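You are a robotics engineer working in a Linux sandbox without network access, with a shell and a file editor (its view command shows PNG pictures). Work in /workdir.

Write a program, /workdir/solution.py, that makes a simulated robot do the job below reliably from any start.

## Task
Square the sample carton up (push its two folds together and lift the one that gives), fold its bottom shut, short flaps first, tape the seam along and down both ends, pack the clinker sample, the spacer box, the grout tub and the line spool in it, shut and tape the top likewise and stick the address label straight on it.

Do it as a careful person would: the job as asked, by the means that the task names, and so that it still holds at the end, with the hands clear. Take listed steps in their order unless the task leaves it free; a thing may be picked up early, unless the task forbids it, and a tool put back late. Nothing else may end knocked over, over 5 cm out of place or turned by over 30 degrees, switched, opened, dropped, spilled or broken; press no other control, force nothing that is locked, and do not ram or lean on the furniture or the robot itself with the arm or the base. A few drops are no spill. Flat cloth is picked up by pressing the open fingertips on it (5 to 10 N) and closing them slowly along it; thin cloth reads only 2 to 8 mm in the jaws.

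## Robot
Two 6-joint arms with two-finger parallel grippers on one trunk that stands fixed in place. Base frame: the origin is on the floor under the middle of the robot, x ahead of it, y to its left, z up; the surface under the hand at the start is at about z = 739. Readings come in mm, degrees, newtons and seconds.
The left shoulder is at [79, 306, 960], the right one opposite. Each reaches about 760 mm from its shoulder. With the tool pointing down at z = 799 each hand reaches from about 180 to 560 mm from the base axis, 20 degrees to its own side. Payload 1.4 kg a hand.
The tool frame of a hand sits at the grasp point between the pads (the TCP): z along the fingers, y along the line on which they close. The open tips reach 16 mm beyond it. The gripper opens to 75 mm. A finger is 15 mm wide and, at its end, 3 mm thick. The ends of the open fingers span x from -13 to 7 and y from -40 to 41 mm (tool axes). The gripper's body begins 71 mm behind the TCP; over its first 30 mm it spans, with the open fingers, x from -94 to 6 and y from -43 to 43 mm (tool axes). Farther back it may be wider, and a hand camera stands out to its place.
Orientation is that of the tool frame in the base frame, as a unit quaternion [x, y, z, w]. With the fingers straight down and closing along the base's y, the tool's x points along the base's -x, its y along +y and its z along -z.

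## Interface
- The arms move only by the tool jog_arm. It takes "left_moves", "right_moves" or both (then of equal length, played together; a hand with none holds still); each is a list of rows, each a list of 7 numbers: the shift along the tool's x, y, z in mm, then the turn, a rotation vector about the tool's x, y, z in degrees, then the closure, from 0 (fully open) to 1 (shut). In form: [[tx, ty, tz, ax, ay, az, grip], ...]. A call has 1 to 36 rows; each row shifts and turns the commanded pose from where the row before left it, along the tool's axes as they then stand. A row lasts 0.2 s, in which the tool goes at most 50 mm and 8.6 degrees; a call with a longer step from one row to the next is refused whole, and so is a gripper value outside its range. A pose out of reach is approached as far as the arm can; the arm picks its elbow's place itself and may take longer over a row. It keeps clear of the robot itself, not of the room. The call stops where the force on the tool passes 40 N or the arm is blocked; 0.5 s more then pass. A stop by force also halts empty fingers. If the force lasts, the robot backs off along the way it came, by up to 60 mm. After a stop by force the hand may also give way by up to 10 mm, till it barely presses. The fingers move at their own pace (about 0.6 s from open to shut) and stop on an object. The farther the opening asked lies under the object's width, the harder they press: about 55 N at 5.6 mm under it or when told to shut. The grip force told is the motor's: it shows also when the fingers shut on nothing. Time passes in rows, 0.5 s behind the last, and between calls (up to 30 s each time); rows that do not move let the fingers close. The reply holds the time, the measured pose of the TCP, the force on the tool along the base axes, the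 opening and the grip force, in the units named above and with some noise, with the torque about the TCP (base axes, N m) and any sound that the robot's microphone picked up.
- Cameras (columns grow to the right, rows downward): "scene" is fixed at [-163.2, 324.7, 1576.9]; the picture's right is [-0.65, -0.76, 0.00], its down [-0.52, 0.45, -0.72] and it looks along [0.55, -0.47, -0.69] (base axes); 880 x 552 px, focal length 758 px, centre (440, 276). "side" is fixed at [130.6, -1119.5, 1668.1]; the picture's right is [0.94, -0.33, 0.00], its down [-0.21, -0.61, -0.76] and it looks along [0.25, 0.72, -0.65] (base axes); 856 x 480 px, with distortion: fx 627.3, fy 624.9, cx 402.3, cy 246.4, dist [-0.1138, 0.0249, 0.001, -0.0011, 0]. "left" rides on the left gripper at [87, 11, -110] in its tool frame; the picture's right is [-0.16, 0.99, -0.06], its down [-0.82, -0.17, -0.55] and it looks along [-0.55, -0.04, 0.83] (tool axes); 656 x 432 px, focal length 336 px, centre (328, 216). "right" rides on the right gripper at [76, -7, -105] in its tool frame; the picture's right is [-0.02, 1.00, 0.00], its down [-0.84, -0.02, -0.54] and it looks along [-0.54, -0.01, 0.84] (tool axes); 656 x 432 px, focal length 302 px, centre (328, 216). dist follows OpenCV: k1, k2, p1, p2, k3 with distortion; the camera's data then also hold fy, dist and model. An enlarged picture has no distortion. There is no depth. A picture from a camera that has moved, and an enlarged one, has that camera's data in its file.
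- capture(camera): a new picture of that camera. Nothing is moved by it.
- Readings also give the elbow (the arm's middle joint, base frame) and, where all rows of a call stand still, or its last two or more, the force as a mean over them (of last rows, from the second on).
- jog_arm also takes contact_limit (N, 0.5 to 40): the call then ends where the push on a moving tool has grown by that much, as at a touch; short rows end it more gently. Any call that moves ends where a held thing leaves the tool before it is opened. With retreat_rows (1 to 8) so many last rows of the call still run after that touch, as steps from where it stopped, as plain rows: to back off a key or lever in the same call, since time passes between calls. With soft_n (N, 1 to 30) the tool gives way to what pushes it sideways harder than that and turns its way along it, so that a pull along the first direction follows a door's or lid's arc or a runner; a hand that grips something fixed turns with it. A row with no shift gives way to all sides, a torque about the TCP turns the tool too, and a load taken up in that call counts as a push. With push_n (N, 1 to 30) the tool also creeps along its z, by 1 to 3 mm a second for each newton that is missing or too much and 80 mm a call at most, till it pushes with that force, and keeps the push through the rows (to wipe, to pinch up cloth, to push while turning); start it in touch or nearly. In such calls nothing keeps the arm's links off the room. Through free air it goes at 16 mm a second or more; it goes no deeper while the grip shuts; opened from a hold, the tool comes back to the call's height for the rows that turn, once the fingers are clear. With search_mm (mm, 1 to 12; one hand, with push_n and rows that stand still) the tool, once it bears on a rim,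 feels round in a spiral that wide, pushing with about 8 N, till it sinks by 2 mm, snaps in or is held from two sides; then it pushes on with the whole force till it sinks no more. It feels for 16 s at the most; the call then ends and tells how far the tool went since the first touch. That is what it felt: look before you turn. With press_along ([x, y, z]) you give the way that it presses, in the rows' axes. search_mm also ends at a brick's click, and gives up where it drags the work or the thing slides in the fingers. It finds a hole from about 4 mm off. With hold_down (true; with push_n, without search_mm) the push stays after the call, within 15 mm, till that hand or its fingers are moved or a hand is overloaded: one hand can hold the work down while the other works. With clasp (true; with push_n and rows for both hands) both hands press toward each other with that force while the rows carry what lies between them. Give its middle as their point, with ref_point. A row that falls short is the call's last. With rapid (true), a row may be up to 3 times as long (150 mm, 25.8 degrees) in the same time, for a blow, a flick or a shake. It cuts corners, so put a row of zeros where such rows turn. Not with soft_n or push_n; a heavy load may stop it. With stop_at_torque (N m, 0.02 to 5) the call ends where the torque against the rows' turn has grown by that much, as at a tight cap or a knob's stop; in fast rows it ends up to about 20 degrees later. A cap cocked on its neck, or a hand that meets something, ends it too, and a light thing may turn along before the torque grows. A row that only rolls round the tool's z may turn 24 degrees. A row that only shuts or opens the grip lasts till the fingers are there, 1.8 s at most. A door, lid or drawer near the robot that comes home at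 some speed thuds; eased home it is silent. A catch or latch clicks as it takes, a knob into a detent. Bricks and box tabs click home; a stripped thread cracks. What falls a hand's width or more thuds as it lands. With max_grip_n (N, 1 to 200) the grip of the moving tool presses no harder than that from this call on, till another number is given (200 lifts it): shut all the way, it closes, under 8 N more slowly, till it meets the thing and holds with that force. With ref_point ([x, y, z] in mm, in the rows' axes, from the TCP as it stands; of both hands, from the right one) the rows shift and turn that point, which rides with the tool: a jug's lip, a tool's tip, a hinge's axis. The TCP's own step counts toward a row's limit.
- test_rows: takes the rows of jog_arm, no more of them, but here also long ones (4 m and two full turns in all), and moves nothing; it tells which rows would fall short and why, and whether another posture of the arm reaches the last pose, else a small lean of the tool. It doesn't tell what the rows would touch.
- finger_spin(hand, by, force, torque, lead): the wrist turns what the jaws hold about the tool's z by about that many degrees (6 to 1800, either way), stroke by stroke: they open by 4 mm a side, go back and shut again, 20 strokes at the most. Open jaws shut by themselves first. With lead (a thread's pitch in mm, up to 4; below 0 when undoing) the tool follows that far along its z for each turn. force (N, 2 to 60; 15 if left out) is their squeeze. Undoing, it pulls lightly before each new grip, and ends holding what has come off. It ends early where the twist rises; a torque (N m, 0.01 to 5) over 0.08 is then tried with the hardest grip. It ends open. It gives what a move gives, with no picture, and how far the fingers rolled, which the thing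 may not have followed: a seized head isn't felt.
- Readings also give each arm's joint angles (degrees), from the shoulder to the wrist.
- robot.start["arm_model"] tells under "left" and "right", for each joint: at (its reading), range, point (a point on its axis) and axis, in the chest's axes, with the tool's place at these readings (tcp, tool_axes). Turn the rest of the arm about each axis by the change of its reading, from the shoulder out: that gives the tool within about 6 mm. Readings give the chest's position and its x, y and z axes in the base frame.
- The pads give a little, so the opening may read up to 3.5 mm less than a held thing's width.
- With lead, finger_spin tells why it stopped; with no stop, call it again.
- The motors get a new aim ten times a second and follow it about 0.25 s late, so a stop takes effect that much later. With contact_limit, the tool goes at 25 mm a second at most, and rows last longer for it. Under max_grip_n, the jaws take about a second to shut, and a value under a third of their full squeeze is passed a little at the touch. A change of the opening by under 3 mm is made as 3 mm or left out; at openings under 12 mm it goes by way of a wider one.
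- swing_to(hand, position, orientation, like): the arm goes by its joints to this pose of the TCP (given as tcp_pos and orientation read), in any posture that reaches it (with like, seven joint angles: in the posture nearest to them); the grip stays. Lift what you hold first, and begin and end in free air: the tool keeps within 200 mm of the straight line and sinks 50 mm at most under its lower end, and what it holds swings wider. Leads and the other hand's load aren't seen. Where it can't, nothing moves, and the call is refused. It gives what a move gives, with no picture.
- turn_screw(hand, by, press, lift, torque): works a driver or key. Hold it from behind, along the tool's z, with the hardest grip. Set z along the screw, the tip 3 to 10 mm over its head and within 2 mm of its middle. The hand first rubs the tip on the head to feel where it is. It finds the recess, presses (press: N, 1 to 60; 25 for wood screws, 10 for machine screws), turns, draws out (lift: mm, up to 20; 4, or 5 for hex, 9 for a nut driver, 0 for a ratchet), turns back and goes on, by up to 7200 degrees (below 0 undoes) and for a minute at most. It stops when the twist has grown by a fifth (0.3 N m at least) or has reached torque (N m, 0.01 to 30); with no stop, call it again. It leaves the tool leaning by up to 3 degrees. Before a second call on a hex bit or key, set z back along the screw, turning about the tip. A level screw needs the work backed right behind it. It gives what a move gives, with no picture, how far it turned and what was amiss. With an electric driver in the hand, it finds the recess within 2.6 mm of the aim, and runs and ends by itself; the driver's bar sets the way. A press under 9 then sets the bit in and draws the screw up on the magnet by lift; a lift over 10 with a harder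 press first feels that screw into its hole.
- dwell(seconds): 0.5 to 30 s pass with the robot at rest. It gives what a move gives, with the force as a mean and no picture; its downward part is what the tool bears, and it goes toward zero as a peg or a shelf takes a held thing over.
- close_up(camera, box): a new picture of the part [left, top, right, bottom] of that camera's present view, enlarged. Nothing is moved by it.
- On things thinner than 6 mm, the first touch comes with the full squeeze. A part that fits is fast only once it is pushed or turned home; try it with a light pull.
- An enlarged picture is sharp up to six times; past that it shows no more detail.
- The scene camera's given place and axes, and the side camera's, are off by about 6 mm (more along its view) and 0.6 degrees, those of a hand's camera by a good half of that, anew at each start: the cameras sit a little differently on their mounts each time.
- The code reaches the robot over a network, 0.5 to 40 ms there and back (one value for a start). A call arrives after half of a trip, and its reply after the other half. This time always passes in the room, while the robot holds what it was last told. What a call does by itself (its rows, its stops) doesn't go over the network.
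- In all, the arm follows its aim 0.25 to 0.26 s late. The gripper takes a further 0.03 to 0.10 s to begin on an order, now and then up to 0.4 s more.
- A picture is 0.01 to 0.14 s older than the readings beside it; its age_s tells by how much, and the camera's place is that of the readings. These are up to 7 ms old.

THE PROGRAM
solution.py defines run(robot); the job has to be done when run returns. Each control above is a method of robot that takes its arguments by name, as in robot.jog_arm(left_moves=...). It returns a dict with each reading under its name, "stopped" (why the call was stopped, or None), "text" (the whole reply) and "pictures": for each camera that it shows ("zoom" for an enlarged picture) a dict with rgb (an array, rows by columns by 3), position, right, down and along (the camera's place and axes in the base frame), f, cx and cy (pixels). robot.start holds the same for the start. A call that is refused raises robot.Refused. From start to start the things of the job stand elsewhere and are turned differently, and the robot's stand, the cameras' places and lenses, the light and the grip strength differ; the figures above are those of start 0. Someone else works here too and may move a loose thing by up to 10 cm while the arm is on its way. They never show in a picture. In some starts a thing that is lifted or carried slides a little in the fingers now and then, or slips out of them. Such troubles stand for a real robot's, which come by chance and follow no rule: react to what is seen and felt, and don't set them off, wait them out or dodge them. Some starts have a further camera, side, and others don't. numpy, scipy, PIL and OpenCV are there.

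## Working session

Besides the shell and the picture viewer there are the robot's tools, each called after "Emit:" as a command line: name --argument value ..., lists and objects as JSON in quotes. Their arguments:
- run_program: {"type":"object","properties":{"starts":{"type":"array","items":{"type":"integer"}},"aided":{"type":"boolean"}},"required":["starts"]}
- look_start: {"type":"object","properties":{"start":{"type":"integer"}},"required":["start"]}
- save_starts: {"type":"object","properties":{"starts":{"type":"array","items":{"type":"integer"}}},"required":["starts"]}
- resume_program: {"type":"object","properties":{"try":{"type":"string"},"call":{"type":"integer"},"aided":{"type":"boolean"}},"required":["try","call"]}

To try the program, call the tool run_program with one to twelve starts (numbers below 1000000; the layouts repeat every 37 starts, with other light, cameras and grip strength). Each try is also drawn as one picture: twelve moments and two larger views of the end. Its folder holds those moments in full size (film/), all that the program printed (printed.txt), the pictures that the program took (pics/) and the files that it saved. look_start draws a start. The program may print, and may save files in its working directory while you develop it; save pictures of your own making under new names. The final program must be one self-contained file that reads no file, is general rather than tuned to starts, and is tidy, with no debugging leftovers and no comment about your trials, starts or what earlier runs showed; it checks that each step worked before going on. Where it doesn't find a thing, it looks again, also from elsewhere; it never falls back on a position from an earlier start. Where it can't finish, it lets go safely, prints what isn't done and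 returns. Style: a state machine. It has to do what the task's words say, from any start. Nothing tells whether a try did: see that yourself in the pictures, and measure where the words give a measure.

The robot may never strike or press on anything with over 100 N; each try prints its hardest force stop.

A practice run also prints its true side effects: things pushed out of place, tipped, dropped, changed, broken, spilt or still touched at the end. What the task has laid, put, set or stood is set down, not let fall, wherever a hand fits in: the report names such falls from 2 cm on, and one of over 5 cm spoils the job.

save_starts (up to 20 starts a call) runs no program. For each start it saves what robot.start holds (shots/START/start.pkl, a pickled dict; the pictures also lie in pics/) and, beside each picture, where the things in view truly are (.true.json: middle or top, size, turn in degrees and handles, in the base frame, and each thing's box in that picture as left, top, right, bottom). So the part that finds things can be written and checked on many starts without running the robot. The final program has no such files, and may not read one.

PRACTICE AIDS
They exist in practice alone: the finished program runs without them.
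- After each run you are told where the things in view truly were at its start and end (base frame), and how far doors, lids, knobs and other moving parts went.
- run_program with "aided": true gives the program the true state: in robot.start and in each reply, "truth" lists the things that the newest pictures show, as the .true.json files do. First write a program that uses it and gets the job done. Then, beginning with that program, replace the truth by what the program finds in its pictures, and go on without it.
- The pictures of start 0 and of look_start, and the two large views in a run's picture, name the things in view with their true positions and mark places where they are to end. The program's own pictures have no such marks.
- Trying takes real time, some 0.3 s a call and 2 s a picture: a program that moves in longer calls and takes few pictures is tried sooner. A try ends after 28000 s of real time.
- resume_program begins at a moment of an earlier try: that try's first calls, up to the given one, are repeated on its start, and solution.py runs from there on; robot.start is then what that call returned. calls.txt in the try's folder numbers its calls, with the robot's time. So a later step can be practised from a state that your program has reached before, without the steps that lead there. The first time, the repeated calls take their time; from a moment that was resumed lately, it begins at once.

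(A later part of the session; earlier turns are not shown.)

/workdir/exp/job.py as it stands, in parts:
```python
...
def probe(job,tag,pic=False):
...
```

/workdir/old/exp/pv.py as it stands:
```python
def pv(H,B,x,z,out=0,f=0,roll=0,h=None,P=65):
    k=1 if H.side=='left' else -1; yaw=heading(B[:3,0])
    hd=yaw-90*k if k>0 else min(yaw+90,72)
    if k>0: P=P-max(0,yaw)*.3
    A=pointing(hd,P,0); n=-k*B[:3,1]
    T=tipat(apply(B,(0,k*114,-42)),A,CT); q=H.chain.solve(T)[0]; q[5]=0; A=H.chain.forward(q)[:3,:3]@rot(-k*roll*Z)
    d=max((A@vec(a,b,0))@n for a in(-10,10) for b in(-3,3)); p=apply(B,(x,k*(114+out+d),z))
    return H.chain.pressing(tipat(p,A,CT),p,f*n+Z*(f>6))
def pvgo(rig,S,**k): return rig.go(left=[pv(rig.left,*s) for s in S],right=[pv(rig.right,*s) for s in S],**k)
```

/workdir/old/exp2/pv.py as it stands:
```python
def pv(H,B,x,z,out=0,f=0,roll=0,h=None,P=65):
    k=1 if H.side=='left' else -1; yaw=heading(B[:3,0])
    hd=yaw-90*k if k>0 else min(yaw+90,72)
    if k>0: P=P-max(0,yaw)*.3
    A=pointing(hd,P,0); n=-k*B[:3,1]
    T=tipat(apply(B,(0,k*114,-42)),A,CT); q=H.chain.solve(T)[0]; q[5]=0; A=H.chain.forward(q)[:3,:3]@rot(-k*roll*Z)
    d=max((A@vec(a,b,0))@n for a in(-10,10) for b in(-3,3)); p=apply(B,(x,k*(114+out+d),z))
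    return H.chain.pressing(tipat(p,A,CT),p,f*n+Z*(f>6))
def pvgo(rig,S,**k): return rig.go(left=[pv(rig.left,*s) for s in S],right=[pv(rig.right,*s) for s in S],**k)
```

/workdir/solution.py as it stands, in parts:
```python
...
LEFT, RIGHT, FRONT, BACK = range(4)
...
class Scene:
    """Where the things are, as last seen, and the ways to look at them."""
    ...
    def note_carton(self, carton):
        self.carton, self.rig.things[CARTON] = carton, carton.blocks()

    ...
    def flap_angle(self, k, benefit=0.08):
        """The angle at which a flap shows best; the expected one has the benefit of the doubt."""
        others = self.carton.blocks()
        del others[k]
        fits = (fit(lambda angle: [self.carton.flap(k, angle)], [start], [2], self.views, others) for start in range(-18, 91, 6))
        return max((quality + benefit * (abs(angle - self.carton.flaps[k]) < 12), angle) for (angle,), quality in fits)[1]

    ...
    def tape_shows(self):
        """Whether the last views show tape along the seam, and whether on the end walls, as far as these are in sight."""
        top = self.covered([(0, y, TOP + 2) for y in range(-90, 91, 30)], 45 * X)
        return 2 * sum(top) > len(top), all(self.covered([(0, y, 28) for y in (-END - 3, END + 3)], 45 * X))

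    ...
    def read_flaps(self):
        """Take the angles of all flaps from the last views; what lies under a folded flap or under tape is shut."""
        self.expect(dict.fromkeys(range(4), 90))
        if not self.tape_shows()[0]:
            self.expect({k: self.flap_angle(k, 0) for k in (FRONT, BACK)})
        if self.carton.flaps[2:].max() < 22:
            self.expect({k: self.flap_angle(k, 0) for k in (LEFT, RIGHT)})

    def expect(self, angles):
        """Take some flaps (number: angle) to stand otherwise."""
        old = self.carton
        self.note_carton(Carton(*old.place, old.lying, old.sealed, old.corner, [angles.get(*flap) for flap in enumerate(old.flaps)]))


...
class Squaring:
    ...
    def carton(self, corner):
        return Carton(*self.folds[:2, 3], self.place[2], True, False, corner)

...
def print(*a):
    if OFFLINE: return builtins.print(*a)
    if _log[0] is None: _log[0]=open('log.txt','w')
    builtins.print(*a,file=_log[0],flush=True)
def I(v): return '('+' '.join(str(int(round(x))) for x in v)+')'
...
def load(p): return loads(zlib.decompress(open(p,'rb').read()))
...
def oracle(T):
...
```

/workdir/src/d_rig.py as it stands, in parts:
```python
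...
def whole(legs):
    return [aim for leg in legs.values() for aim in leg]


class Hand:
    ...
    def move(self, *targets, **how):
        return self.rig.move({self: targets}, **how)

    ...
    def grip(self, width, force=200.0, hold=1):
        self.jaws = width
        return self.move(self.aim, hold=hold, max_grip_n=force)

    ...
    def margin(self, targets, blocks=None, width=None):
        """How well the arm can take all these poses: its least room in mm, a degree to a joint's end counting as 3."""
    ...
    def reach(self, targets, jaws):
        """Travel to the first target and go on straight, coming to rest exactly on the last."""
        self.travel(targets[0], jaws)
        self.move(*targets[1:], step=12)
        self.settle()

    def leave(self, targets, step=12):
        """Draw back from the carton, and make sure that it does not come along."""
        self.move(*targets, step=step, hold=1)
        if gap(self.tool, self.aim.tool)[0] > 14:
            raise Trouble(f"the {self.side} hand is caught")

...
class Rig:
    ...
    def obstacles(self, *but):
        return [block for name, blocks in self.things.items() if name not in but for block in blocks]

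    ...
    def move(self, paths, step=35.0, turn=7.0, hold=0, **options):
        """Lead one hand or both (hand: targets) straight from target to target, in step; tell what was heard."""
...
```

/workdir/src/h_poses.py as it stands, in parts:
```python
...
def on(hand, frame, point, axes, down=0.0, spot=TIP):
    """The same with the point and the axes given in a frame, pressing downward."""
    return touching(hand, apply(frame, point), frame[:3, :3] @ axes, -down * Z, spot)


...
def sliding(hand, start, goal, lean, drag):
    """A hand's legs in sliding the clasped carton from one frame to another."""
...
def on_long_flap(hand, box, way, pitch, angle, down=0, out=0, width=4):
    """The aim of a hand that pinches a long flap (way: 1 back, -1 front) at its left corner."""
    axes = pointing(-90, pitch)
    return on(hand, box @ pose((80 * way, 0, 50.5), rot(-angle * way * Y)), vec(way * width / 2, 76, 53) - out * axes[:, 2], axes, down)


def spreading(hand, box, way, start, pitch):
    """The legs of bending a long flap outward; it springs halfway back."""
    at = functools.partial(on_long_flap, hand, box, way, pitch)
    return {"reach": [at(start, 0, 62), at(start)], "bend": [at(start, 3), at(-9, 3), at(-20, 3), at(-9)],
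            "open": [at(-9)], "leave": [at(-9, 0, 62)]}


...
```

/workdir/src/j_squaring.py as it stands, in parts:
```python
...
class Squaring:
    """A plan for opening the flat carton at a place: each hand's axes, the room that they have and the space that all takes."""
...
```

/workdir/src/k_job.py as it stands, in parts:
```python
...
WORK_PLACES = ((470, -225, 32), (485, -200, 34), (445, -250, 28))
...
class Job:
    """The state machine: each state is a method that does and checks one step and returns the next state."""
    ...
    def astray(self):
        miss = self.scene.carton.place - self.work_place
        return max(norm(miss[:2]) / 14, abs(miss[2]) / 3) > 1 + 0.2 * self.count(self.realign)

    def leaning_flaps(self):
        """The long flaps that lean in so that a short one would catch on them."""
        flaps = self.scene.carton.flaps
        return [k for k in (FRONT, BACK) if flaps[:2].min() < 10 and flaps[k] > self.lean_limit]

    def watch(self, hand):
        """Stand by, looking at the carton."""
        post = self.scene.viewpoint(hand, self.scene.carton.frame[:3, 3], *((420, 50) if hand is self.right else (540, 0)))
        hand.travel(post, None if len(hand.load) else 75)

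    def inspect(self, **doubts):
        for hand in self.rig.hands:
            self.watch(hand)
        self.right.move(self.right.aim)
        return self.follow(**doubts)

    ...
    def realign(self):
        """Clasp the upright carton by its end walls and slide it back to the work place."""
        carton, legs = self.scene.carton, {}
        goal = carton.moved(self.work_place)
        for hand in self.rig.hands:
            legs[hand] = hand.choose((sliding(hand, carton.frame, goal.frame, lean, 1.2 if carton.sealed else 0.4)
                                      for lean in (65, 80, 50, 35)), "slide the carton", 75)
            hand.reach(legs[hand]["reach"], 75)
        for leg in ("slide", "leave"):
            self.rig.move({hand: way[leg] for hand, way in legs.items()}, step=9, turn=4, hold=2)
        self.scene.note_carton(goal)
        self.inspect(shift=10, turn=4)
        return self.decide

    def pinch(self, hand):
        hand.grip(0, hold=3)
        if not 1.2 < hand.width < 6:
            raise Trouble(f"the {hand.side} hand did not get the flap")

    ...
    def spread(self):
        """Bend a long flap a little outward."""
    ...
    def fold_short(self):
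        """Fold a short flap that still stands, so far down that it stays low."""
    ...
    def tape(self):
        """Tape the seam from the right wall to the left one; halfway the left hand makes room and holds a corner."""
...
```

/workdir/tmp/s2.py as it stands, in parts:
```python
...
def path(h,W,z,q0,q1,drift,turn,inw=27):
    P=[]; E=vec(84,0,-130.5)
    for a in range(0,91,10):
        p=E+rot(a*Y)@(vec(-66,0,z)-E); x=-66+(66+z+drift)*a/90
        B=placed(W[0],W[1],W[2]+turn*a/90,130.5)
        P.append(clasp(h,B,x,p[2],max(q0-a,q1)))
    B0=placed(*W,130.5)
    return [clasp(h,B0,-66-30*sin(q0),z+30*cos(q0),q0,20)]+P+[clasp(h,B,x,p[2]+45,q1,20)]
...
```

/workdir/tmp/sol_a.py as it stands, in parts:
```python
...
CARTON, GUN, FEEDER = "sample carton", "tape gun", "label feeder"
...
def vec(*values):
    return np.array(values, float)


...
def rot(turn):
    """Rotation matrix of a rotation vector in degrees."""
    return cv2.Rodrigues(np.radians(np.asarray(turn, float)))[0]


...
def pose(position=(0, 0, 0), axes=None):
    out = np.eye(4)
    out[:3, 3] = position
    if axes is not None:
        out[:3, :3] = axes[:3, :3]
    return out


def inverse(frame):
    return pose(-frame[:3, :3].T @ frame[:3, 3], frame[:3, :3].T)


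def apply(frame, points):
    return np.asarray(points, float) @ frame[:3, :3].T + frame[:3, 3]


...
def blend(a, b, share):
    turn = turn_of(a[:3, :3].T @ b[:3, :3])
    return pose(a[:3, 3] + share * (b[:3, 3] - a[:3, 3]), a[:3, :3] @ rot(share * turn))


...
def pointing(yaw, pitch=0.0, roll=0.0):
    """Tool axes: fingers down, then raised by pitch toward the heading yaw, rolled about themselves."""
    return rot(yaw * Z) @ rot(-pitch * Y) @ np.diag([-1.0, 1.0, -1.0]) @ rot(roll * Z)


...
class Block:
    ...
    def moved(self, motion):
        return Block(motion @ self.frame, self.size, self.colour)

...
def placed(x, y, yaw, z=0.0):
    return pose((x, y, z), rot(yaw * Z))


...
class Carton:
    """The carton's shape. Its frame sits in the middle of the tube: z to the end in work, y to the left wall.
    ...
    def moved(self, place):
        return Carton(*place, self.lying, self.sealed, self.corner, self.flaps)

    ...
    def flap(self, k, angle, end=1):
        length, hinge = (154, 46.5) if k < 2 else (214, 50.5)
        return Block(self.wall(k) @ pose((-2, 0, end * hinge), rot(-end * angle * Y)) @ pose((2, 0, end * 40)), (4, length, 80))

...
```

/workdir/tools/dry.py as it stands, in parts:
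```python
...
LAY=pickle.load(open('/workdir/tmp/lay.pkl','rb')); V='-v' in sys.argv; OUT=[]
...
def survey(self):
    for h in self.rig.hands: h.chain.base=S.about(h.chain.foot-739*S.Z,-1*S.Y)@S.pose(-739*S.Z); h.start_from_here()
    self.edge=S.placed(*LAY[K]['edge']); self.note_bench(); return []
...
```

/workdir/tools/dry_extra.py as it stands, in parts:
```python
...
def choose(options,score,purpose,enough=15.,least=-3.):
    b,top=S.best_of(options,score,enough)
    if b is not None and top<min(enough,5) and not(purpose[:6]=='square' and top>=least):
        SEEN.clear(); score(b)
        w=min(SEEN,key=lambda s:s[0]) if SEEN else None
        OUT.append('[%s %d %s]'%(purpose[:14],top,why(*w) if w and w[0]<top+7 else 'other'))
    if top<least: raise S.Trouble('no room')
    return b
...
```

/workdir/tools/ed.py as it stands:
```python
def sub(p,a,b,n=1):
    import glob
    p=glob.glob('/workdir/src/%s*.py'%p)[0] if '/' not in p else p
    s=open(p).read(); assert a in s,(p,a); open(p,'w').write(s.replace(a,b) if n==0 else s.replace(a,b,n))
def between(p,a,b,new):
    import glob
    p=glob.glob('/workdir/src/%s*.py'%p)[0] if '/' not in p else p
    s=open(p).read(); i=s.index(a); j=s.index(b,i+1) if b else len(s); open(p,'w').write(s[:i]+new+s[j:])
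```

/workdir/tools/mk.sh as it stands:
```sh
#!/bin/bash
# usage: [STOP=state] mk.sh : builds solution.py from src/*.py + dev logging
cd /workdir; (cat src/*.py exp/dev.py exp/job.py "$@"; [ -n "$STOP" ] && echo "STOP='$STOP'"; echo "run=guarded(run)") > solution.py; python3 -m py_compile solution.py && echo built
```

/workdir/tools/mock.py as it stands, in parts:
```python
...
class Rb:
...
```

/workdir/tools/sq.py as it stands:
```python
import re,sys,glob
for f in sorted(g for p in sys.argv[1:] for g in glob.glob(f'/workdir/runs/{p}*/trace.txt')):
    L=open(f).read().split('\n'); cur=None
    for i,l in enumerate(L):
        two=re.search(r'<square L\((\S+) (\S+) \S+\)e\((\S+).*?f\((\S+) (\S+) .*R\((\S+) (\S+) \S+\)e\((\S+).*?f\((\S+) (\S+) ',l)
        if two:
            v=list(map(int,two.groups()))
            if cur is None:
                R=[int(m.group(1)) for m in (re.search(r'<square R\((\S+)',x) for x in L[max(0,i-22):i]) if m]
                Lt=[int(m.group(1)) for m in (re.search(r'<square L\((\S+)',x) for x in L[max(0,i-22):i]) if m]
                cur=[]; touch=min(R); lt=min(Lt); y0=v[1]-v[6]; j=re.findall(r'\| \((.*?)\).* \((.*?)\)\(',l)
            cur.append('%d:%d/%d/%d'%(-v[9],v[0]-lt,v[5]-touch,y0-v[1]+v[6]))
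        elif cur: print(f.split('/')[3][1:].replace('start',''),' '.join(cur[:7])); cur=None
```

```bash
cd /workdir && python3 tools/sq.py 086; for s in 0 2 6; do echo "== $s"; grep -E "creep|Trouble|^[0-9]+ (DRAW|SPREAD|REALIGN)|bent|track" runs/086_start$s/log.txt | cut -c1-110 | tr '\n' ' ' | sed 's/  */ /g'; echo; grep push runs/086_start$s/trace.txt | sed 's/  push//' | tr -d '\n'; echo; done
```

```text
86_0 5:0/11/0
86_0 7:2/12/0
86_0 8:3/14/0
86_0 15:5/16/0
86_0 18:5/18/0
86_0 20:5/25/0
86_0 14:3/32/0
86_0 14:3/52/0
86_0 9:2/70/0
86_0 8:1/98/0
86_0 3:1/156/0
86_2 4:0/9/0
86_2 4:1/7/0
86_2 15:2/8/0
86_2 17:3/9/0
86_2 23:4/11/0
86_2 15:4/15/0
86_2 14:3/27/0
86_2 9:2/45/0
86_2 7:2/65/0
86_2 6:1/92/0
86_2 4:0/152/0
86_6 3:0/8/0
86_6 7:1/10/0
86_6 9:3/11/0
86_6 18:4/14/0
86_6 20:4/17/0
86_6 15:3/19/0
86_6 15:3/30/0
86_6 9:2/50/0
86_6 8:1/75/0
86_6 10:2/99/0
86_6 4:1/156/0
== 0
177 DRAW creep -2.2 creep -1.9 creep 0.3 294 track (417 -237 18) W88 (0 0 0 0) q0.54 | true d(0 1 -2)(0 0 0) W88 F 0 -0 0 0 333 track (467 -220 31) W86 (0 -1 1 -2) q0.48 | true d(0 0 2)(0 0 0) W86 F 0 -0 0 0 333 SPREAD Trouble in trying to shut and tape the bottom: the left hand did not get the flap 363 track (458 -266 50) W86 (2 -1 0 -1) q0.46 | true d(0 0 2)(0 0 0) W86 F 0 -0 0 0 363 REALIGN Trouble in trying to shut and tape the bottom: there is no room to slide the carton 381 track (459 -266 50) W85 (91 91 83 90) q0.37 | true d(-1 0 2)(0 0 0) W86 F 0 -0 0 0 381 REALIGN Trouble in trying to shut and tape the bottom: there is no room to slide the carton 399 track (459 -266 50) W86 (91 90 84 91) q0.37 | true d(-1 0 2)(0 0 0) W86 F 0 -0 0 0 399 REALIGN Trouble in trying to shut and tape the bottom: there is no room to slide the carton 417 track (458 -266 50) W86 (90 89 84 91) q0.38 | true d(0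 0 2)(0 0 0) W86 F 0 -0 0 0 417 REALIGN Trouble in trying to shut and tape the bottom: there is no room to slide the carton 435 track (458 -266 50) W86 (90 90 85 90) q0.37 | true d(0 0 2)(0 0 0) W86 F 0 -0 0 0 435 REALIGN Trouble in trying to shut and tape the bottom: there is no room to slide the carton 453 track (458 -266 50) W86 (90 91 85 95) q0.37 | true d(0 0 2)(0 0 0) W86 F 0 -0 0 0 453 REALIGN Trouble in trying to shut and tape the bottom: there is no room to slide the carton 471 track (458 -266 50) W86 (91 89 82 92) q0.38 | true d(1 0 2)(0 0 0) W86 F 0 -0 0 0 
 f6 W2.0 x4 f7 W2.0 x-7 f9 W3.8 x-11 f15 W4.4 x-14 f18 W5.0 x-17 f20 W7.5 x-15 f14 W9.9 x-10 f14 W17.5 x-9 f9 W27.2 x-7 f8 W38.9 x-3
== 2
140 DRAW creep -0.7 creep -2.0 creep 1.4 creep -0.7 257 track (467 -210 18) W88 (0 0 0 0) q0.50 | true d(0 -1 -1)(0 0 0) W88 F 0 -0 0 0 296 track (440 -249 27) W87 (0 -3 3 -1) q0.50 | true d(0 0 1)(0 0 0) W87 F 0 -1 0 1 296 SPREAD Trouble in trying to shut and tape the bottom: the left hand did not get the flap 328 track (430 -292 45) W87 (1 -3 2 -1) q0.49 | true d(-1 0 1)(0 0 0) W87 F 0 -1 0 1 328 REALIGN Trouble in trying to shut and tape the bottom: there is no room to slide the carton 346 track (429 -294 46) W87 (90 91 96 93) q0.40 | true d(1 0 1)(0 0 0) W87 F 0 -1 0 1 346 REALIGN Trouble in trying to shut and tape the bottom: there is no room to slide the carton 364 track (430 -293 45) W87 (92 90 97 96) q0.40 | true d(0 0 1)(0 0 0) W87 F 0 -1 0 1 364 REALIGN Trouble in trying to shut and tape the bottom: there is no room to slide the carton 382 track (430 -293 46) W87 (92 89 95 93) q0.39 | true d(0 0 1)(0 0 0) W87 F 0 -1 0 1 382 REALIGN Trouble in trying to shut and tape the bottom: there is no room to slide the carton 400 track (430 -293 45) W87 (91 90 95 94) q0.38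 | true d(0 0 1)(0 0 0) W87 F 0 -1 0 1 400 REALIGN Trouble in trying to shut and tape the bottom: there is no room to slide the carton 418 track (430 -293 45) W87 (91 91 96 91) q0.38 | true d(0 0 1)(0 0 0) W87 F 0 -1 0 1 418 REALIGN Trouble in trying to shut and tape the bottom: there is no room to slide the carton 436 track (429 -293 45) W87 (92 93 96 96) q0.40 | true d(0 -1 1)(0 0 0) W87 F 0 -1 0 1 
 f5 W2.0 x3 f5 W2.0 x-8 f15 W2.0 x-11 f17 W4.0 x-17 f23 W4.8 x-19 f15 W5.8 x-16 f14 W10.2 x-13 f9 W16.5 x-9 f7 W26.3 x-6 f6 W37.9 x-3
== 6
221 DRAW creep -2.6 creep -0.2 332 track (444 -252 6) W89 (0 0 0 0) q0.50 | true d(0 0 -1)(0 0 0) W89 F 0 -0 1 0 371 track (483 -215 32) W84 (1 0 3 3) q0.51 | true d(-1 0 1)(0 0 0) W84 F 0 -0 1 1 371 REALIGN 397 track (470 -232 34) W84 (1 0 3 3) q0.50 | true d(-1 -1 1)(0 0 0) W85 F 0 -0 1 1 397 SPREAD Trouble in trying to shut and tape the bottom: the left hand did not get the flap 431 track (463 -277 51) W85 (3 0 3 0) q0.51 | true d(0 0 1)(0 0 0) W85 F 1 -0 1 1 431 REALIGN Trouble in trying to shut and tape the bottom: there is no room to slide the carton 449 track (463 -278 51) W85 (3 1 3 1) q0.51 | true d(0 0 1)(0 0 0) W85 F 1 -0 1 1 449 REALIGN Trouble in trying to shut and tape the bottom: there is no room to slide the carton 467 track (464 -277 51) W85 (0 0 4 2) q0.51 | true d(-1 0 1)(0 0 0) W85 F 1 -0 1 1 467 REALIGN Trouble in trying to shut and tape the bottom: there is no room to slide the carton 485 track (463 -277 51) W84 (3 -1 3 0) q0.50 | true d(-1 0 1)(0 0 0) W85 F 1 -0 1 1 485 REALIGN Trouble in trying to shut and tape the bottom: there is no room to slide the carton 503 track (463 -278 51) W85 (6 0 4 -1) q0.51 | true d(0 1 1)(0 0 0) W85 F 1 -0 1 1 503 REALIGN Trouble in trying to shut and tape the bottom: there is no room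 to slide the carton 521 track (463 -278 51) W84 (4 -1 4 0) q0.52 | true d(0 0 1)(0 0 0) W85 F 1 -0 1 1 521 REALIGN Trouble in trying to shut and tape the bottom: there is no room to slide the carton 539 track (464 -276 51) W85 (2 0 3 1) q0.50 | true d(-2 0 1)(0 0 0) W85 F 1 -0 1 1 
 f3 W2.0 x3 f7 W2.0 x-7 f9 W3.2 x-12 f18 W3.9 x-16 f20 W4.9 x-18 f15 W5.8 x-15 f15 W10.0 x-12 f9 W17.1 x-8 f9 W27.1 x-6 f10 W38.8 x-3
```

```bash
cd /workdir && cat src/f_find.py | sed -n 1,125p; cat tools/pv.py | cut -c1-260
```

```text
# ---------------------------------------------------------------- finding things

COLOURS = {  # hue, its tolerance, least and most saturation, least and most brightness
    "blue": (212, 30, 0.3, 1.2, 0.15, 1.2), "green": (135, 40, 0.3, 1.2, 0.1, 1.2),
    "yellow": (52, 14, 0.55, 1.2, 0.4, 1.2), "orange": (27, 15, 0.45, 1.2, 0.35, 1.2),
    "red": (0, 15, 0.55, 1.2, 0.3, 1.2), "brick": (355, 24, 0.25, 0.75, 0.15, 0.9),
    "white": (0, 999, -0.2, 0.28, 0.55, 1.2), "dark": (0, 999, -0.2, 0.45, -0.2, 0.48),
}


def likeness(rgb, colour):
    """How well pixels match a named colour, from 0 to 1."""
    hue, tolerance, *limits = COLOURS[colour]
    h, s, v = cv2.cvtColor(np.float32(rgb).reshape(-1, 1, 3) / 255, cv2.COLOR_RGB2HSV)[:, 0].T
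    inside = np.min([s - limits[0], limits[1] - s, v - limits[2], limits[3] - v], axis=0)
    return (np.exp(-(wrap(h - hue) / tolerance) ** 4 / 2) * np.clip(0.5 + inside / 0.16, 0, 1)).reshape(rgb.shape[:-1])


def contrasts(rgb):
    """Colours in a space where equal steps are about equally telling."""
    mix = np.float32([[0.33, 0.33, 0.33], [1.4, -1.4, 0], [0.45, 0.45, -0.9]])
    return cv2.transform(cv2.log(np.float32(rgb).reshape(len(rgb), -1, 3) + 30), mix).reshape(rgb.shape)


def edge_marks(block, spacing):
    """Points along a block's edges, in units of its half size, and the edges' directions there."""
    if block.rounding:
        angles = np.linspace(0, 360, max(8, int(8 * block.rounding / spacing)), endpoint=False)
        return np.array([[(cos(a), sin(a), z), (-sin(a), cos(a), 0)] for z in (-1, 1) for a in angles]).swapaxes(0, 1)
    marks = []
    for axis, half in enumerate(block.half):
        count = int(2 * half / spacing)
        marks += [[np.roll(((2 * k + 1) / count - 1, *corner), axis), np.roll(X, axis)]
                  for corner in itertools.product((-1, 1), repeat=2) for k in range(count)]
    return np.reshape(marks, (-1, 2, 3)).swapaxes(0, 1)


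def from_above(views, height):
    """The bench at one height as seen from straight above: a grid of points and the views' median colour at each."""
    grid = bench_grid(height, 2)
    layers = np.full((len(views), *grid.shape), 999, np.int16)
    for layer, view in zip(layers, views):
        seen = view.shows(grid) & (view.scale(grid) < 2.4)
        layer[seen] = view.colours(grid)[seen]
    middle = np.maximum((layers < 999).sum(0) - 1, 0) // 2
    return grid, np.take_along_axis(np.sort(layers, axis=0), middle[None], 0)[0] % 999


def scan(shape, sizes, yaws, views, allowed):
    """The likeliest places (x, y, yaw) of a shape, by the outline and the colours of its top."""
    blocks = shape(0, 0, 0, *sizes)
    tops = [np.abs(block.frame[2, :3]) @ block.half + block.frame[2, 3] for block in blocks]
    blocks = [block for block, top in zip(blocks, tops) if top > max(tops) - 14]
    grid, picture = from_above(views, max(tops) - 2)
    along_x, along_y = np.gradient(cv2.GaussianBlur(contrasts(picture), (0, 0), 0.8), axis=(0, 1))
    edges = ((along_x + 1j * along_y) ** 2).sum(2) / ((along_x ** 2 + along_y ** 2).sum(2) + 0.025 ** 2)
    edges = [cv2.GaussianBlur(np.float32(part), (0, 0), 1.5) for part in (edges.real, edges.imag)]
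    outline, directions, patches = [], [], []
    for block in blocks:
        marks, along = edge_marks(block, 3)
        up = marks @ block.frame[2, :3] > 0.95
        outline.append(apply(block.frame, marks[up] * block.half))
        directions.append(along[up] @ block.frame[:2, :3].T @ (1, 1j))
        if block.colour:
            patches.append((apply(block.frame, 0.83 * marks[up] * block.half), likeness(picture, block.colour)))

    def gathered(field, points, weights, yaw):
        cells = np.rint(points @ rot(yaw * Z)[:2].T / 2).astype(int)
        reach = np.abs(cells).max()
        kernel = np.zeros((2 * reach + 1, 2 * reach + 1), np.float32)
        np.add.at(kernel, tuple((cells + reach).T), weights / len(points))
        return cv2.filter2D(np.float32(field), -1, kernel, borderType=cv2.BORDER_CONSTANT)

    scores = []
    for yaw in yaws:
        across = -(np.concatenate(directions) * complex(cos(yaw), sin(yaw))) ** 2
        score = sum(gathered(part, np.vstack(outline), weights, yaw) for part, weights in zip(edges, (across.real, across.imag)))
        for points, field in patches:
            score *= 0.05 + gathered(field, points, 1.0, yaw)
        scores.append(score)
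    best, places = np.max(scores, axis=0) * allowed(grid), []
    least = 0.6 * best.max()
    while len(places) < 3 and best.max() > least:
        cell = np.unravel_index(best.argmax(), best.shape)
        places.append((*grid[cell][:2], yaws[np.argmax([score[cell] for score in scores])]))
        best[np.linalg.norm(grid - grid[cell], axis=2) < 25] = 0
    return places


def in_sight(view, points, blocks):
    seen = view.shows(points)
    for block in blocks:
        seen &= ~block.hides(points, view.frame[:3, 3])
    return seen


def edge_profiles(view, pixels, along, across, reach):
    """For each pixel, how clearly an edge of its direction shows at each step across it, from 0 to 1."""
    steps = np.arange(-reach - 1, reach + 2, dtype=np.float32)[:, None]
    lines = np.float32(pixels)[:, None] + steps * np.float32(across)[:, None]
    changes = []
    for offset in (-4, -2, 0, 2, 4):
        colours = contrasts(sample(view.rgb, lines + offset * np.float32(along)[:, None]))
        changes.append(colours[:, 2:] - colours[:, :-2])
    strength = np.sqrt((np.mean(changes, axis=0) ** 2).sum(2))
    peaks = (strength == ndimage.maximum_filter1d(strength, 3)) * sample(view.open, lines[:, 1:-1], cv2.INTER_NEAREST)
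    doubt = 0.025 ** 2 + 4 * np.median(strength, axis=1, keepdims=True) ** 2 + 3 * np.var(changes, axis=0).sum(2)
    return peaks * strength ** 2 / (strength ** 2 + doubt)


def fit(shape, guess, spread, views, others=()):
    """The parameters near a guess at which a shape's edges lie best on the views' edges, and how well (0 to 1)."""
    random = np.random.default_rng(0)
    guess, spread = np.asarray(guess, float), np.asarray(spread, float)
    free = np.diag(spread)[spread > 0]
    marks = [edge_marks(block, 16) for block in shape(*guess)]

    def points_at(x):
        return np.vstack([apply(block.frame, mark[0] * block.half) for block, mark in zip(shape(*(guess + x @ free)), marks)])

    x, scatter, quality = np.zeros(len(free)), np.eye(len(free)), 0.0
    for _ in range(3):
        blocks, points = shape(*(guess + x @ free)), points_at(x)
# pv.py START [index=-1] [size]: views of a saved track without overlay -> tmp/m.jpg
import sys,glob; sys.path[:0]=['/workdir']
from solution import *
r=sorted(glob.glob('runs/*_start'+sys.argv[1]) if '_' not in sys.argv[1] else ['runs/'+sys.argv[1]])[-1]; d=load(sorted(glob.glob(r+'/p*.pkl'))[int((sys.argv+[-1])[2])]); s=int((sys.argv+[400]*2)[3])
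sheet([overlay(v,d['carton'].blocks(),s,1.05,[Block(v.frame,(9,9,9))]) for v in d['views'] if len(sys.argv)<5 or v.camera in sys.argv[4:]],'tmp/m.jpg',len(sys.argv[4:]) or len(d['views']))
```

```bash
cd /workdir && cat > tools/rf.py <<'E'
# read_flaps on saved tracks against the truth
import sys,os,glob; os.environ['OMP_NUM_THREADS']='1'; sys.path[:0]=['/workdir']
import solution as S, types
from solution import *
from multiprocessing import Pool
Scene.tape_shows=Scene.tape_shows.__wrapped__
def one(f):
    d=load(f); c=d['carton']
    if c.lying: return
    S.GAUGE[0]=d['gauge']; F=oracle(d['truth'])[2]
    names=[w+' top' for w in ('left','right','back','front')] if c.sealed else [w+' bottom' for w in ('left','right','front','back')]
    t=[F.get(n,c.flaps[k]) for k,n in enumerate(names)]
    sc=Scene(types.SimpleNamespace(things=d['things'])); sc.views=d['views']; sc.note_carton(c); sc.read_flaps()
    return f[5:-4],I(t),I(sc.carton.flaps),np.abs(sc.carton.flaps-t).max()
if __name__=='__main__':
    R=[r for r in Pool(2).map(one,sorted(g for p in sys.argv[1:] for g in glob.glob(f'runs/{p}*/p*.pkl'))) if r]
    bad=[r for r in R if r[3]>12]; builtins.print(len(R),'bad',len(bad))
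    for r in bad[:24]: builtins.print(*r[:3])
E
python3 - <<'E'
exec(open('tools/ed.py').read())
between('i_','''    def read_flaps(self):''','''    def expect(self''','''    def read_flaps(self):
        """Take the angles of all flaps from the last views; what lies under a folded flap is shut."""
        self.expect(dict.fromkeys(range(4), 90))
        self.expect({k: self.flap_angle(k, 0.05) for k in (FRONT, BACK)})
        if self.carton.flaps[2:].max() < 22:
            self.expect({k: self.flap_angle(k, 0) for k in (LEFT, RIGHT)})

''')
E
tools/mk.sh; time python3 tools/rf.py 084 085 086
```

```text
built
177 bad 12
084_start13/p10 (90 90 90 90) (90 90 45 90)
084_start13/p23 (90 90 90 90) (90 90 -2 91)
084_start13/p24 (90 90 90 90) (90 90 90 35)
085_start1/p05 (90 90 90 72) (90 90 91 91)
085_start1/p09 (90 90 90 90) (90 90 25 90)
085_start2/p09 (90 90 90 90) (90 90 42 90)
085_start3/p06 (90 90 90 73) (90 90 90 90)
085_start3/p17 (0 0 0 1) (90 90 -1 86)
085_start3/p25 (90 90 90 90) (90 90 79 78)
085_start4/p05 (90 90 90 72) (90 90 90 91)
085_start4/p09 (90 90 90 90) (90 90 20 90)
085_start4/p22 (90 90 90 90) (90 90 78 91)
real	2m4.683s
user	4m3.598s
sys	0m0.914s
```

```bash
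cd /workdir && python3 - <<'E'
exec(open('tools/ed.py').read())
between('i_','''    def read_flaps(self):''','''        if self.carton.flaps[2:].max() < 22:''','''    def read_flaps(self):
        """Take the angles of all flaps from the last views; what lies under a folded flap is shut, and likely so under tape."""
        self.expect(dict.fromkeys(range(4), 90))
        self.expect({k: self.flap_angle(k, 0.15 * self.tape_shows()[0]) for k in (FRONT, BACK)})
''')
between('h_','''def on_long_flap(''','''    angles = np.linspace(start, 76, 8)''','''def spreading(hand, start, goal, way, angle, y, axes):
    """The legs of pinching a long flap (way: 1 back, -1 front) from above, drawing the carton by it and bending it outward."""
    def at(box, angle, down=0, up=0):
        return on(hand, box @ pose((80 * way, 0, 50.5), rot(-angle * way * Y)), (2 * way, y, 46 + up), axes, down)

    return {"reach": [at(start, angle, 0, 55), at(start, angle)], "draw": [at(blend(start, goal, share), angle) for share in (0.5, 1)],
            "bend": [at(goal, -8, 2), at(goal, -20, 2), at(goal, -9)], "leave": [at(goal, -9, 0, 55)]}


def long_fold(hand, box, way, start, pitch):
    """The legs of folding a long flap (way: 1 back, -1 front), pinched at its left corner.

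    The hand leaves still pressing down, so that the lower finger's rough side stays off the flap.
    """
    def at(angle, down=0, out=0, width=4):
        axes = pointing(-90, pitch)
        return on(hand, box @ pose((80 * way, 0, 50.5), rot(-angle * way * Y)), vec(way * width / 2, 76, 53) - out * axes[:, 2], axes, down)

''')
between('k_','''    def spread(self):''','''    def fold_short(self):''','''    def spread(self):
        """Bend a long flap a little outward; an empty carton is first drawn to its place by that flap."""
        carton = self.scene.carton
        goal = carton if carton.sealed else carton.moved(self.work_place)
        options = itertools.product(self.rig.hands[::-1], self.leaning_flaps() or (BACK, FRONT), (0, 20, -20, 40, -40, 55), (0, 180))
        ways = ((hand, k, spreading(hand, carton.frame, goal.frame, 1 if k == BACK else -1, carton.flaps[k], -aside / 2, pointing(-90, aside, roll)))
                for hand, k, aside, roll in options)
        blocks = self.rig.obstacles("backdrop", CARTON)

        def score(way):
            hand, _, legs = way
            return min(hand.margin(whole(legs), blocks, 50), hand.margin(legs["reach"], carton.blocks()[:2], 50))

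        hand, k, legs = choose(ways, score, "bend a long flap outward", 10)
        self.watch(hand.other)
        hand.reach(legs["reach"], 50)
        self.pinch(hand)
        hand.move(*legs["draw"], *legs["bend"], step=9, turn=4, hold=2)
        probe(self, 'bent')
        hand.grip(40, hold=2)
        hand.leave(legs["leave"])
        self.scene.note_carton(goal)
        self.scene.expect({k: -9})
        self.inspect(shift=10, turn=4, corner=0 if carton.sealed else 4, flaps=4)
        return self.decide

''')
E
tools/mk.sh; python3 tools/rf.py 084 085 086; cat > tools/ra.py <<'E'
# which displaced upright cartons can be clasped and slid home
exec(open('/workdir/tools/kin.py').read())
E
cat tools/kin.py | cut -c1-250
```

```text
built
import sys; sys.path[:0]=['/workdir/tools','/workdir']
from mock import *
from solution import *
OUT=[]; exec(open('/workdir/tools/dry_extra.py').read().split('def choose')[0])
r=Rb(2); job=Job(r); rig=job.rig; L,R=rig.hands
for h in rig.hands: h.chain.base=about(h.chain.foot-739*Z,-1*Y)@pose(-BENCH_HEIGHT*Z)
job.scene.edge=placed(250,-200,0); job.scene.note_bench()
def mw(h,T,w,*but):
    T=whole(T) if isinstance(T,dict) else T; B=rig.obstacles('backdrop',*but); m=h.margin(T,B,w); return '%d %s'%(m,why(m,h,T,B,w))multiprocessing.pool.RemoteTraceback: 
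"""
Traceback (most recent call last):
  File "/workdir/tools/rf.py", line 13, in one
    sc=Scene(types.SimpleNamespace(things=d['things'])); sc.views=d['views']; sc.note_carton(c); sc.read_flaps()
                                                                                                 ~~~~~~~~~~~~~^^
  File "/workdir/solution.py", line 1456, in read_flaps
    self.expect({k: self.flap_angle(k, 0.15 * self.tape_shows()[0]) for k in (FRONT, BACK)})
                                              ~~~~~~~~~~~~~~~^^
  File "/workdir/solution.py", line 1437, in tape_shows
    top = self.covered([(0, y, TOP + 2) for y in range(-90, 91, 30)], 45 * X)
  File "/workdir/solution.py", line 1433, in covered
    return [value > 0.075 for value in (self.contrast(spot, aside) for spot in spots) if value is not None]
                                       ^^^^^^^^^^^^^^^^^^^^^^^^^^^^^^^^^^^^^^^^^^^^^^
  File "/workdir/solution.py", line 1433, in <genexpr>
    return [value > 0.075 for value in (self.contrast(spot, aside) for spot in spots) if value is not None]
                                        ~~~~~~~~~~~~~^^^^^^^^^^^^^
  File "/workdir/solution.py", line 1428, in contrast
    if in_sight(view, points.reshape(-1, 3), self.rig.obstacles("bench", "backdrop")).all()]
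                                             ^^^^^^^^^^^^^^^^^^
AttributeError: 'types.SimpleNamespace' object has no attribute 'obstacles'
"""

The above exception was the direct cause of the following exception:

Traceback (most recent call last):
  File "/workdir/tools/rf.py", line 16, in <module>
    R=[r for r in Pool(2).map(one,sorted(g for p in sys.argv[1:] for g in glob.glob(f'runs/{p}*/p*.pkl'))) if r]
                  ~~~~~~~~~~~^^^^^^^^^^^^^^^^^^^^^^^^^^^^^^^^^^^^^^^^^^^^^^^^^^^^^^^^^^^^^^^^^^^^^^^^^^^^^
AttributeError: 'types.SimpleNamespace' object has no attribute 'obstacles'
```

```bash
cd /workdir && sed -i "s/sc=Scene(types.SimpleNamespace(things=d\['things'\]))/rig=Rig.__new__(Rig); rig.things=d['things']; sc=Scene(rig)/" tools/rf.py && python3 tools/rf.py 084 085 086 2>&1 | tail -12; cat >> tools/ra.py <<'E'
W=vec(470,-225,32)
for sealed in (False,True):
  for d in ((0,0),(-15,-50),(50,0),(-50,0),(0,60)):
    row=[]
    for dy in (-30,-15,-8,0,8,15,22,30):
        c=Carton(*(W+(*d,dy)),False,sealed); g=c.moved(W); o=[]
        for h in rig.hands:
            r=max((mw(h,sliding(h,c.frame,g.frame,lean,1),75) for lean in (65,80,50,35,20,5)),key=lambda s:int(s.split()[0])); o.append(r)
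        r=min(o,key=lambda s:int(s.split()[0])); row.append('ok' if int(r.split()[0])>0 else r.split()[1][0]+r.split(':')[1])
    builtins.print(sealed,d,*row)
E
python3 tools/ra.py
```

```text
085_start3/p17 (0 0 0 1) (90 90 -1 86)
085_start3/p18 (0 0 0 0) (90 90 0 90)
085_start3/p25 (90 90 90 90) (90 90 79 78)
085_start4/p05 (90 90 90 72) (90 90 90 91)
085_start4/p22 (90 90 90 90) (90 90 78 91)
085_start5/p21 (1 1 1 -1) (90 90 2 90)
085_start5/p22 (1 -1 -2 -1) (90 90 -1 90)
086_start0/p06 (0 0 0 0) (90 90 0 90)
086_start0/p08 (0 0 0 0) (90 90 2 81)
086_start0/p14 (0 0 0 0) (90 90 1 83)
086_start0/p16 (0 0 0 0) (90 90 1 83)
086_start2/p02 (0 -1 0 1) (90 90 2 90)
False (0, 0) ok ok ok ok ok rj3 rj3 rfar
False (-15, -50) ok ok ok lfar lfar rj3 rj3 rfar
False (50, 0) ok ok ok ok lfar rfar rfar rfar
False (-50, 0) ok ok ok ok ok rj3 rj3 rj3
False (0, 60) ok ok ok ok ok ok rj3 rfar
True (0, 0) ok ok ok ok ok ok rj3 rfar
True (-15, -50) ok ok ok ok ok rj3 rj3 rfar
True (50, 0) ok ok ok ok ok rj3 rfar rfar
True (-50, 0) ok ok ok ok ok ok rj3 rj3
True (0, 60) ok ok ok ok ok ok ok rj3
```

```bash
cd /workdir && python3 - <<'E'
exec(open('tools/ed.py').read())
between('i_','''    def read_flaps(self):''','''    def expect(self''','''    def read_flaps(self):
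        """Take the angles of all flaps from the last views; what lies under a folded flap is shut, and likely so under tape."""
        self.expect(dict.fromkeys(range(4), 90))
        front = self.flap_angle(FRONT, 0.15 * self.tape_shows()[0])
        self.expect({FRONT: front, BACK: front})
        self.expect({BACK: self.flap_angle(BACK, 0.15 if front > 72 else 0.05)})
        for k in (LEFT, RIGHT) * int(self.carton.flaps[2:].max() < 22):
            self.expect({k: self.flap_angle(k, 0)})

''')
sub('k_','''        carton, legs = self.scene.carton, {}
        goal = carton.moved(self.work_place)
        for hand in self.rig.hands:
            legs[hand] = hand.choose((sliding(hand, carton.frame, goal.frame, lean, 1.2 if carton.sealed else 0.4)
                                      for lean in (65, 80, 50, 35)), "slide the carton", 75)
            hand.reach(legs[hand]["reach"], 75)
''','''        carton = self.scene.carton
        goal = carton.moved(self.work_place)
        try:
            legs = {hand: hand.choose((sliding(hand, carton.frame, goal.frame, lean, 1.2 if carton.sealed else 0.4)
                                       for lean in (65, 80, 50, 35, 20)), "slide the carton", 75) for hand in self.rig.hands}
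        except Trouble:
            if carton.flaps[2:].max() < 22:
                return self.spread
            raise
        for hand, way in legs.items():
            hand.reach(way["reach"], 75)
''')
sub('k_','''        """Bend a long flap a little outward; an empty carton is first drawn to its place by that flap."""
        carton = self.scene.carton
        goal = carton if carton.sealed else carton.moved(self.work_place)
''','''        """Bend a long flap a little outward; a carton that is astray is first drawn to its place by that flap."""
        carton = self.scene.carton
        goal = carton.moved(self.work_place) if self.astray() or not carton.sealed else carton
''')
E
tools/mk.sh;  python3 tools/rf.py 084 085 086 2>&1 | tail -12; (timeout 400 python3 -u tools/dry.py 0 7 30 12 2>&1 | sed 's/ R:gun//g' | cut -c1-200)
```

```text
built
177 bad 8
084_start14/p06 (90 90 90 90) (90 90 28 48)
084_start23/p06 (90 90 90 71) (90 90 91 83)
085_start0/p20 (90 90 90 72) (90 90 92 92)
085_start1/p05 (90 90 90 72) (90 90 91 91)
085_start3/p06 (90 90 90 73) (90 90 90 90)
085_start4/p05 (90 90 90 72) (90 90 90 91)
085_start4/p22 (90 90 90 90) (90 90 78 80)
085_start5/p05 (90 90 90 72) (90 90 92 91)
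0 n75 12s W2 (54 26 -23) sq 0/35/-24 0/16/-24 [bend a long fl -101 r#5/8:far] FAIL spread: no room
7 n80 6s W2 sq 0/35/0 0/16/-12 L:sam [bend a long fl -101 r#5/8:far] FAIL spread: no room
30 n0 36s W2 FAIL clear>ps>plan_squaring: no room
12 n92 13s W0 (40 -27 11) L:box sq 0/35/-48 0/16/0 [bend a long fl -106 r#5/8:far] FAIL spread: no room
```

```bash
cd /workdir && cat > tools/sp.py <<'E'
exec(open('/workdir/tools/kin.py').read())
for W in WORK_PLACES:
 for sealed in (False,True):
  c=Carton(*W,False,sealed)
  for h in rig.hands:
    R=[]
    for aside,y,roll in itertools.product(range(-60,61,10),range(-80,81,20),(0,180)):
        legs=spreading(h,c.frame,c.frame,1,2,y,pointing(-90,aside,roll))
        m=min(h.margin(whole(legs),rig.obstacles('backdrop'),50),h.margin(legs['reach'],c.blocks()[:2],50)); R.append((int(min(m,30)),aside,y,roll))
    R.sort(reverse=True); builtins.print(W,sealed,h.side[0],sum(r[0]>5 for r in R),R[:3])
E
python3 tools/sp.py
```

```text
(470, -225, 32) False l 1 [(9, 60, 20, 0), (0, 60, 40, 0), (-5, 60, 60, 0)]
(470, -225, 32) False r 0 [(-100, 60, 20, 180), (-100, 60, 0, 180), (-101, 50, 20, 180)]
(470, -225, 32) True l 3 [(11, 50, 40, 0), (9, 60, 20, 0), (8, 60, 0, 0)]
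(470, -225, 32) True r 0 [(0, 60, -80, 180), (-12, 60, -60, 180), (-100, 60, -40, 180)]
(485, -200, 34) False l 1 [(9, 60, 20, 0), (0, 60, 40, 0), (0, 50, 60, 0)]
(485, -200, 34) False r 0 [(-101, 60, 0, 180), (-101, 50, -20, 180), (-103, 60, -80, 0)]
(485, -200, 34) True l 3 [(11, 50, 40, 0), (9, 60, 20, 0), (8, 60, 0, 0)]
(485, -200, 34) True r 0 [(-100, 40, -20, 180), (-100, 20, 60, 180), (-100, 20, -60, 180)]
(445, -250, 28) False l 0 [(0, 60, 40, 0), (-5, 60, 60, 0), (-6, 50, 80, 0)]
(445, -250, 28) False r 0 [(0, 60, -80, 180), (-100, 60, -20, 0), (-100, 50, 0, 180)]
(445, -250, 28) True l 3 [(11, 50, 40, 0), (9, 60, 20, 0), (8, 60, 0, 0)]
(445, -250, 28) True r 3 [(18, 50, -80, 180), (8, 60, -80, 0), (8, 50, -60, 180)]
```

```bash
cd /workdir && python3 - <<'E'
exec(open('tools/ed.py').read())
sub('h_','(2 * way, y, 46 + up)','(2 * way, y, 54 + up)')
sub('h_','at(start, angle, 0, 55)','at(start, angle, 0, 46)')
sub('h_','''"bend": [at(goal, -8, 2), at(goal, -20, 2), at(goal, -9)], "leave": [at(goal, -9, 0, 55)]}''','''"bend": [at(goal, -5, 2), at(goal, -14, 2), at(goal, -5)], "leave": [at(goal, -5, 0, 46)]}''')
sub('k_','self.scene.expect({k: -9})','self.scene.expect({k: -5})')
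E
tools/mk.sh; sed -i 's/range(-60,61,10)/range(-60,71,5)/; s/R\[:3\]/R[:4]/' tools/sp.py; python3 tools/sp.py; awk '$1>=617 && $1<=648' runs/085_start0/trace.txt | sed 's/<genexpr><//; s/|.*//' | cut -c1-120
```

```text
built
(470, -225, 32) False l 5 [(16, 60, 20, 0), (11, 55, 40, 0), (10, 65, 0, 0), (8, 70, 0, 0)]
(470, -225, 32) False r 1 [(6, 60, -80, 180), (-5, 60, -60, 180), (-9, 65, -80, 180), (-18, 65, -40, 180)]
(470, -225, 32) True l 10 [(24, 55, 20, 0), (17, 50, 40, 0), (16, 60, 20, 0), (12, 60, 0, 0)]
(470, -225, 32) True r 9 [(24, 50, -80, 180), (19, 70, -80, 0), (19, 55, -80, 180), (19, 50, -60, 180)]
(485, -200, 34) False l 5 [(16, 60, 20, 0), (11, 55, 40, 0), (10, 65, 0, 0), (8, 70, 0, 0)]
(485, -200, 34) False r 0 [(-9, 65, -80, 180), (-25, 70, -60, 180), (-25, 70, -80, 180), (-100, 60, 0, 180)]
(485, -200, 34) True l 12 [(29, 50, 20, 0), (24, 55, 20, 0), (17, 50, 40, 0), (16, 60, 20, 0)]
(485, -200, 34) True r 1 [(6, 60, -80, 180), (1, 70, -80, 0), (-5, 60, -60, 180), (-9, 65, -80, 180)]
(445, -250, 28) False l 4 [(15, 60, 20, 0), (10, 65, 0, 0), (8, 70, 0, 0), (8, 65, 20, 0)]
(445, -250, 28) False r 4 [(19, 70, -80, 0), (16, 55, -80, 180), (12, 65, -80, 0), (6, 60, -80, 180)]
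(445, -250, 28) True l 9 [(24, 55, 20, 0), (17, 50, 40, 0), (16, 60, 20, 0), (12, 60, 0, 0)]
(445, -250, 28) True r 18 [(28, 45, -60, 180), (24, 50, -80, 180), (23, 45, -80, 180), (22, 50, -60, 180)]
622 travel L(110 684 5)e(0 -1 1)f(0 -1 0)w75.1 d(0 1 -2)(0 0 0) W88 F 0 -0 0 0  
624 travel R(111 -11 147)e(2 2 1)f(-1 -1 0)w74.3 d(0 1 -2)(0 0 0) W88 F 0 -0 0 0  
626 travel R(74 39 131)e(0 -1 0)f(1 0 0)w74.3 d(0 1 -2)(0 0 0) W88 F 0 -0 0 0  
628 stand R(73 41 96)e(-1 1 0)f(0 0 1)w74.3 d(0 1 -2)(0 0 0) W88 F 0 -0 0 0  
630 grip R(80 41 92)e(5 1 -4)f(0 0 0)w16.9 d(0 1 -5)(0 0 0) W88 F 0 -0 0 -5  
633 stand R(174 26 81)e(-4 2 2)f(-1 1 0)w3.1 d(53 -5 33)(7 30 1) W87 F 0 -0 0 -2  
635 grip R(174 26 80)e(-4 2 2)f(-1 1 0)w3.1 d(53 -5 33)(7 30 1) W87 F 0 -0 0 -2  
637 stand R(143 89 -93)e(1 0 7)f(0 1 4)w3.4 d(48 32 -38)(12 89 12) W88 F 0 -0 0 19  
639 grip R(143 89 -99)e(1 0 1)f(1 -1 -1)w49.9 d(48 29 -26)(13 89 13) W87 F 0 -0 0 5  
641 stand R(90 38 145)e(0 -2 -4)f(-2 1 -2)w49.9 d(1 3 2)(0 0 1) W87 F 0 -0 0 5  
643 travel L(-46 321 224)e(-3 -3 0)f(1 1 -2)w75.1 d(1 3 2)(0 0 1) W87 F 0 -0 0 5  
645 travel R(-225 -6 170)e(0 1 1)f(0 -1 0)w74.9 d(1 3 2)(0 0 1) W87 F 0 -0 0 5  
647 travel R(-232 -3 166)e(-2 2 1)f(1 0 0)w74.9 d(1 3 2)(0 0 1) W87 F 0 -0 0 5  
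```

```bash
cd /workdir && python3 - <<'E'
exec(open('tools/ed.py').read())
between('k_','''        options = itertools.product(self.rig.hands[::-1], self.leaning_flaps()''','''        blocks = self.rig.obstacles("backdrop", CARTON)

        def score(way):
            hand, _, legs''','''        grips = ((self.right, 0, 0), (self.right, 20, 0), (self.left, 60, 20), (self.left, 55, 40), (self.right, 55, -80))
        ways = ((hand, k, spreading(hand, carton.frame, goal.frame, 1 if k == BACK else -1, carton.flaps[k], y, pointing(-90, aside, roll)))
                for k in self.leaning_flaps() or (FRONT, BACK) for hand, aside, y in grips for roll in (0, 180))
''')
E
tools/mk.sh; cat > tmp/l30.py <<'E'
import sys; sys.argv=['x']; exec(open('/workdir/tools/dry.py').read().split("def one")[0])
K=30; r=Rb(K); job=S.Job(r); S.JOB=job; job.survey()
for n,p in job.scene.places.items(): print(n,S.I(p[:3]),end='; ')
print(S.I(LAY[K]['edge']))
import itertools
for yaw in (-20,-10,0,10,20,30):
    print(yaw,end=' ')
    for y in (-380,-360,-340,-320,-300,-280,-260):
        row=''
        for x in (405,425,445,465,485):
            place=(x,y,yaw); foot=S.apply(S.inverse(job.scene.edge)@S.placed(*place),[(-50,110,0),(-50,-270,0)])[:,0].min()
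            if foot<12: row+='e'; continue
            p=S.Squaring(job.rig,S.vec(*place),[]); row+='+' if p.margin>2 else 'cLR'[len(p.axes)]
        print(row,end=' ')
    print()
E
python3 tmp/l30.py
```

```text
built
sample carton (522 -287 32); label feeder (533 -7 -8); tape gun (566 -640 0); spare roll (489 -780 0); crayon pack (573 239 12); grout tub (441 64 0); line spool (348 4 0); spacer box (412 156 4); clinker sample (405 -96 -4); (292 -200 -2)
-20 ee+++ ee+++ ee+++ ee+++ ee+++ ee+RL eeRLL 
-10 +++++ +++++ +++++ +++++ +++++ ++++R ++RRR 
0 ++++R +++++ +++++ +++++ +++++ +++++ +++++ 
10 RRRRR +RRRR +++RR ++++R +++++ +++++ +RRcc 
20 RRRRR RRRRR RRRRR RRRRR ++RRR ++RRR ++ccc 
30 RRRRR RRRRR RRRRR RRRRR RRRRR RRRRR RRRRc 
```

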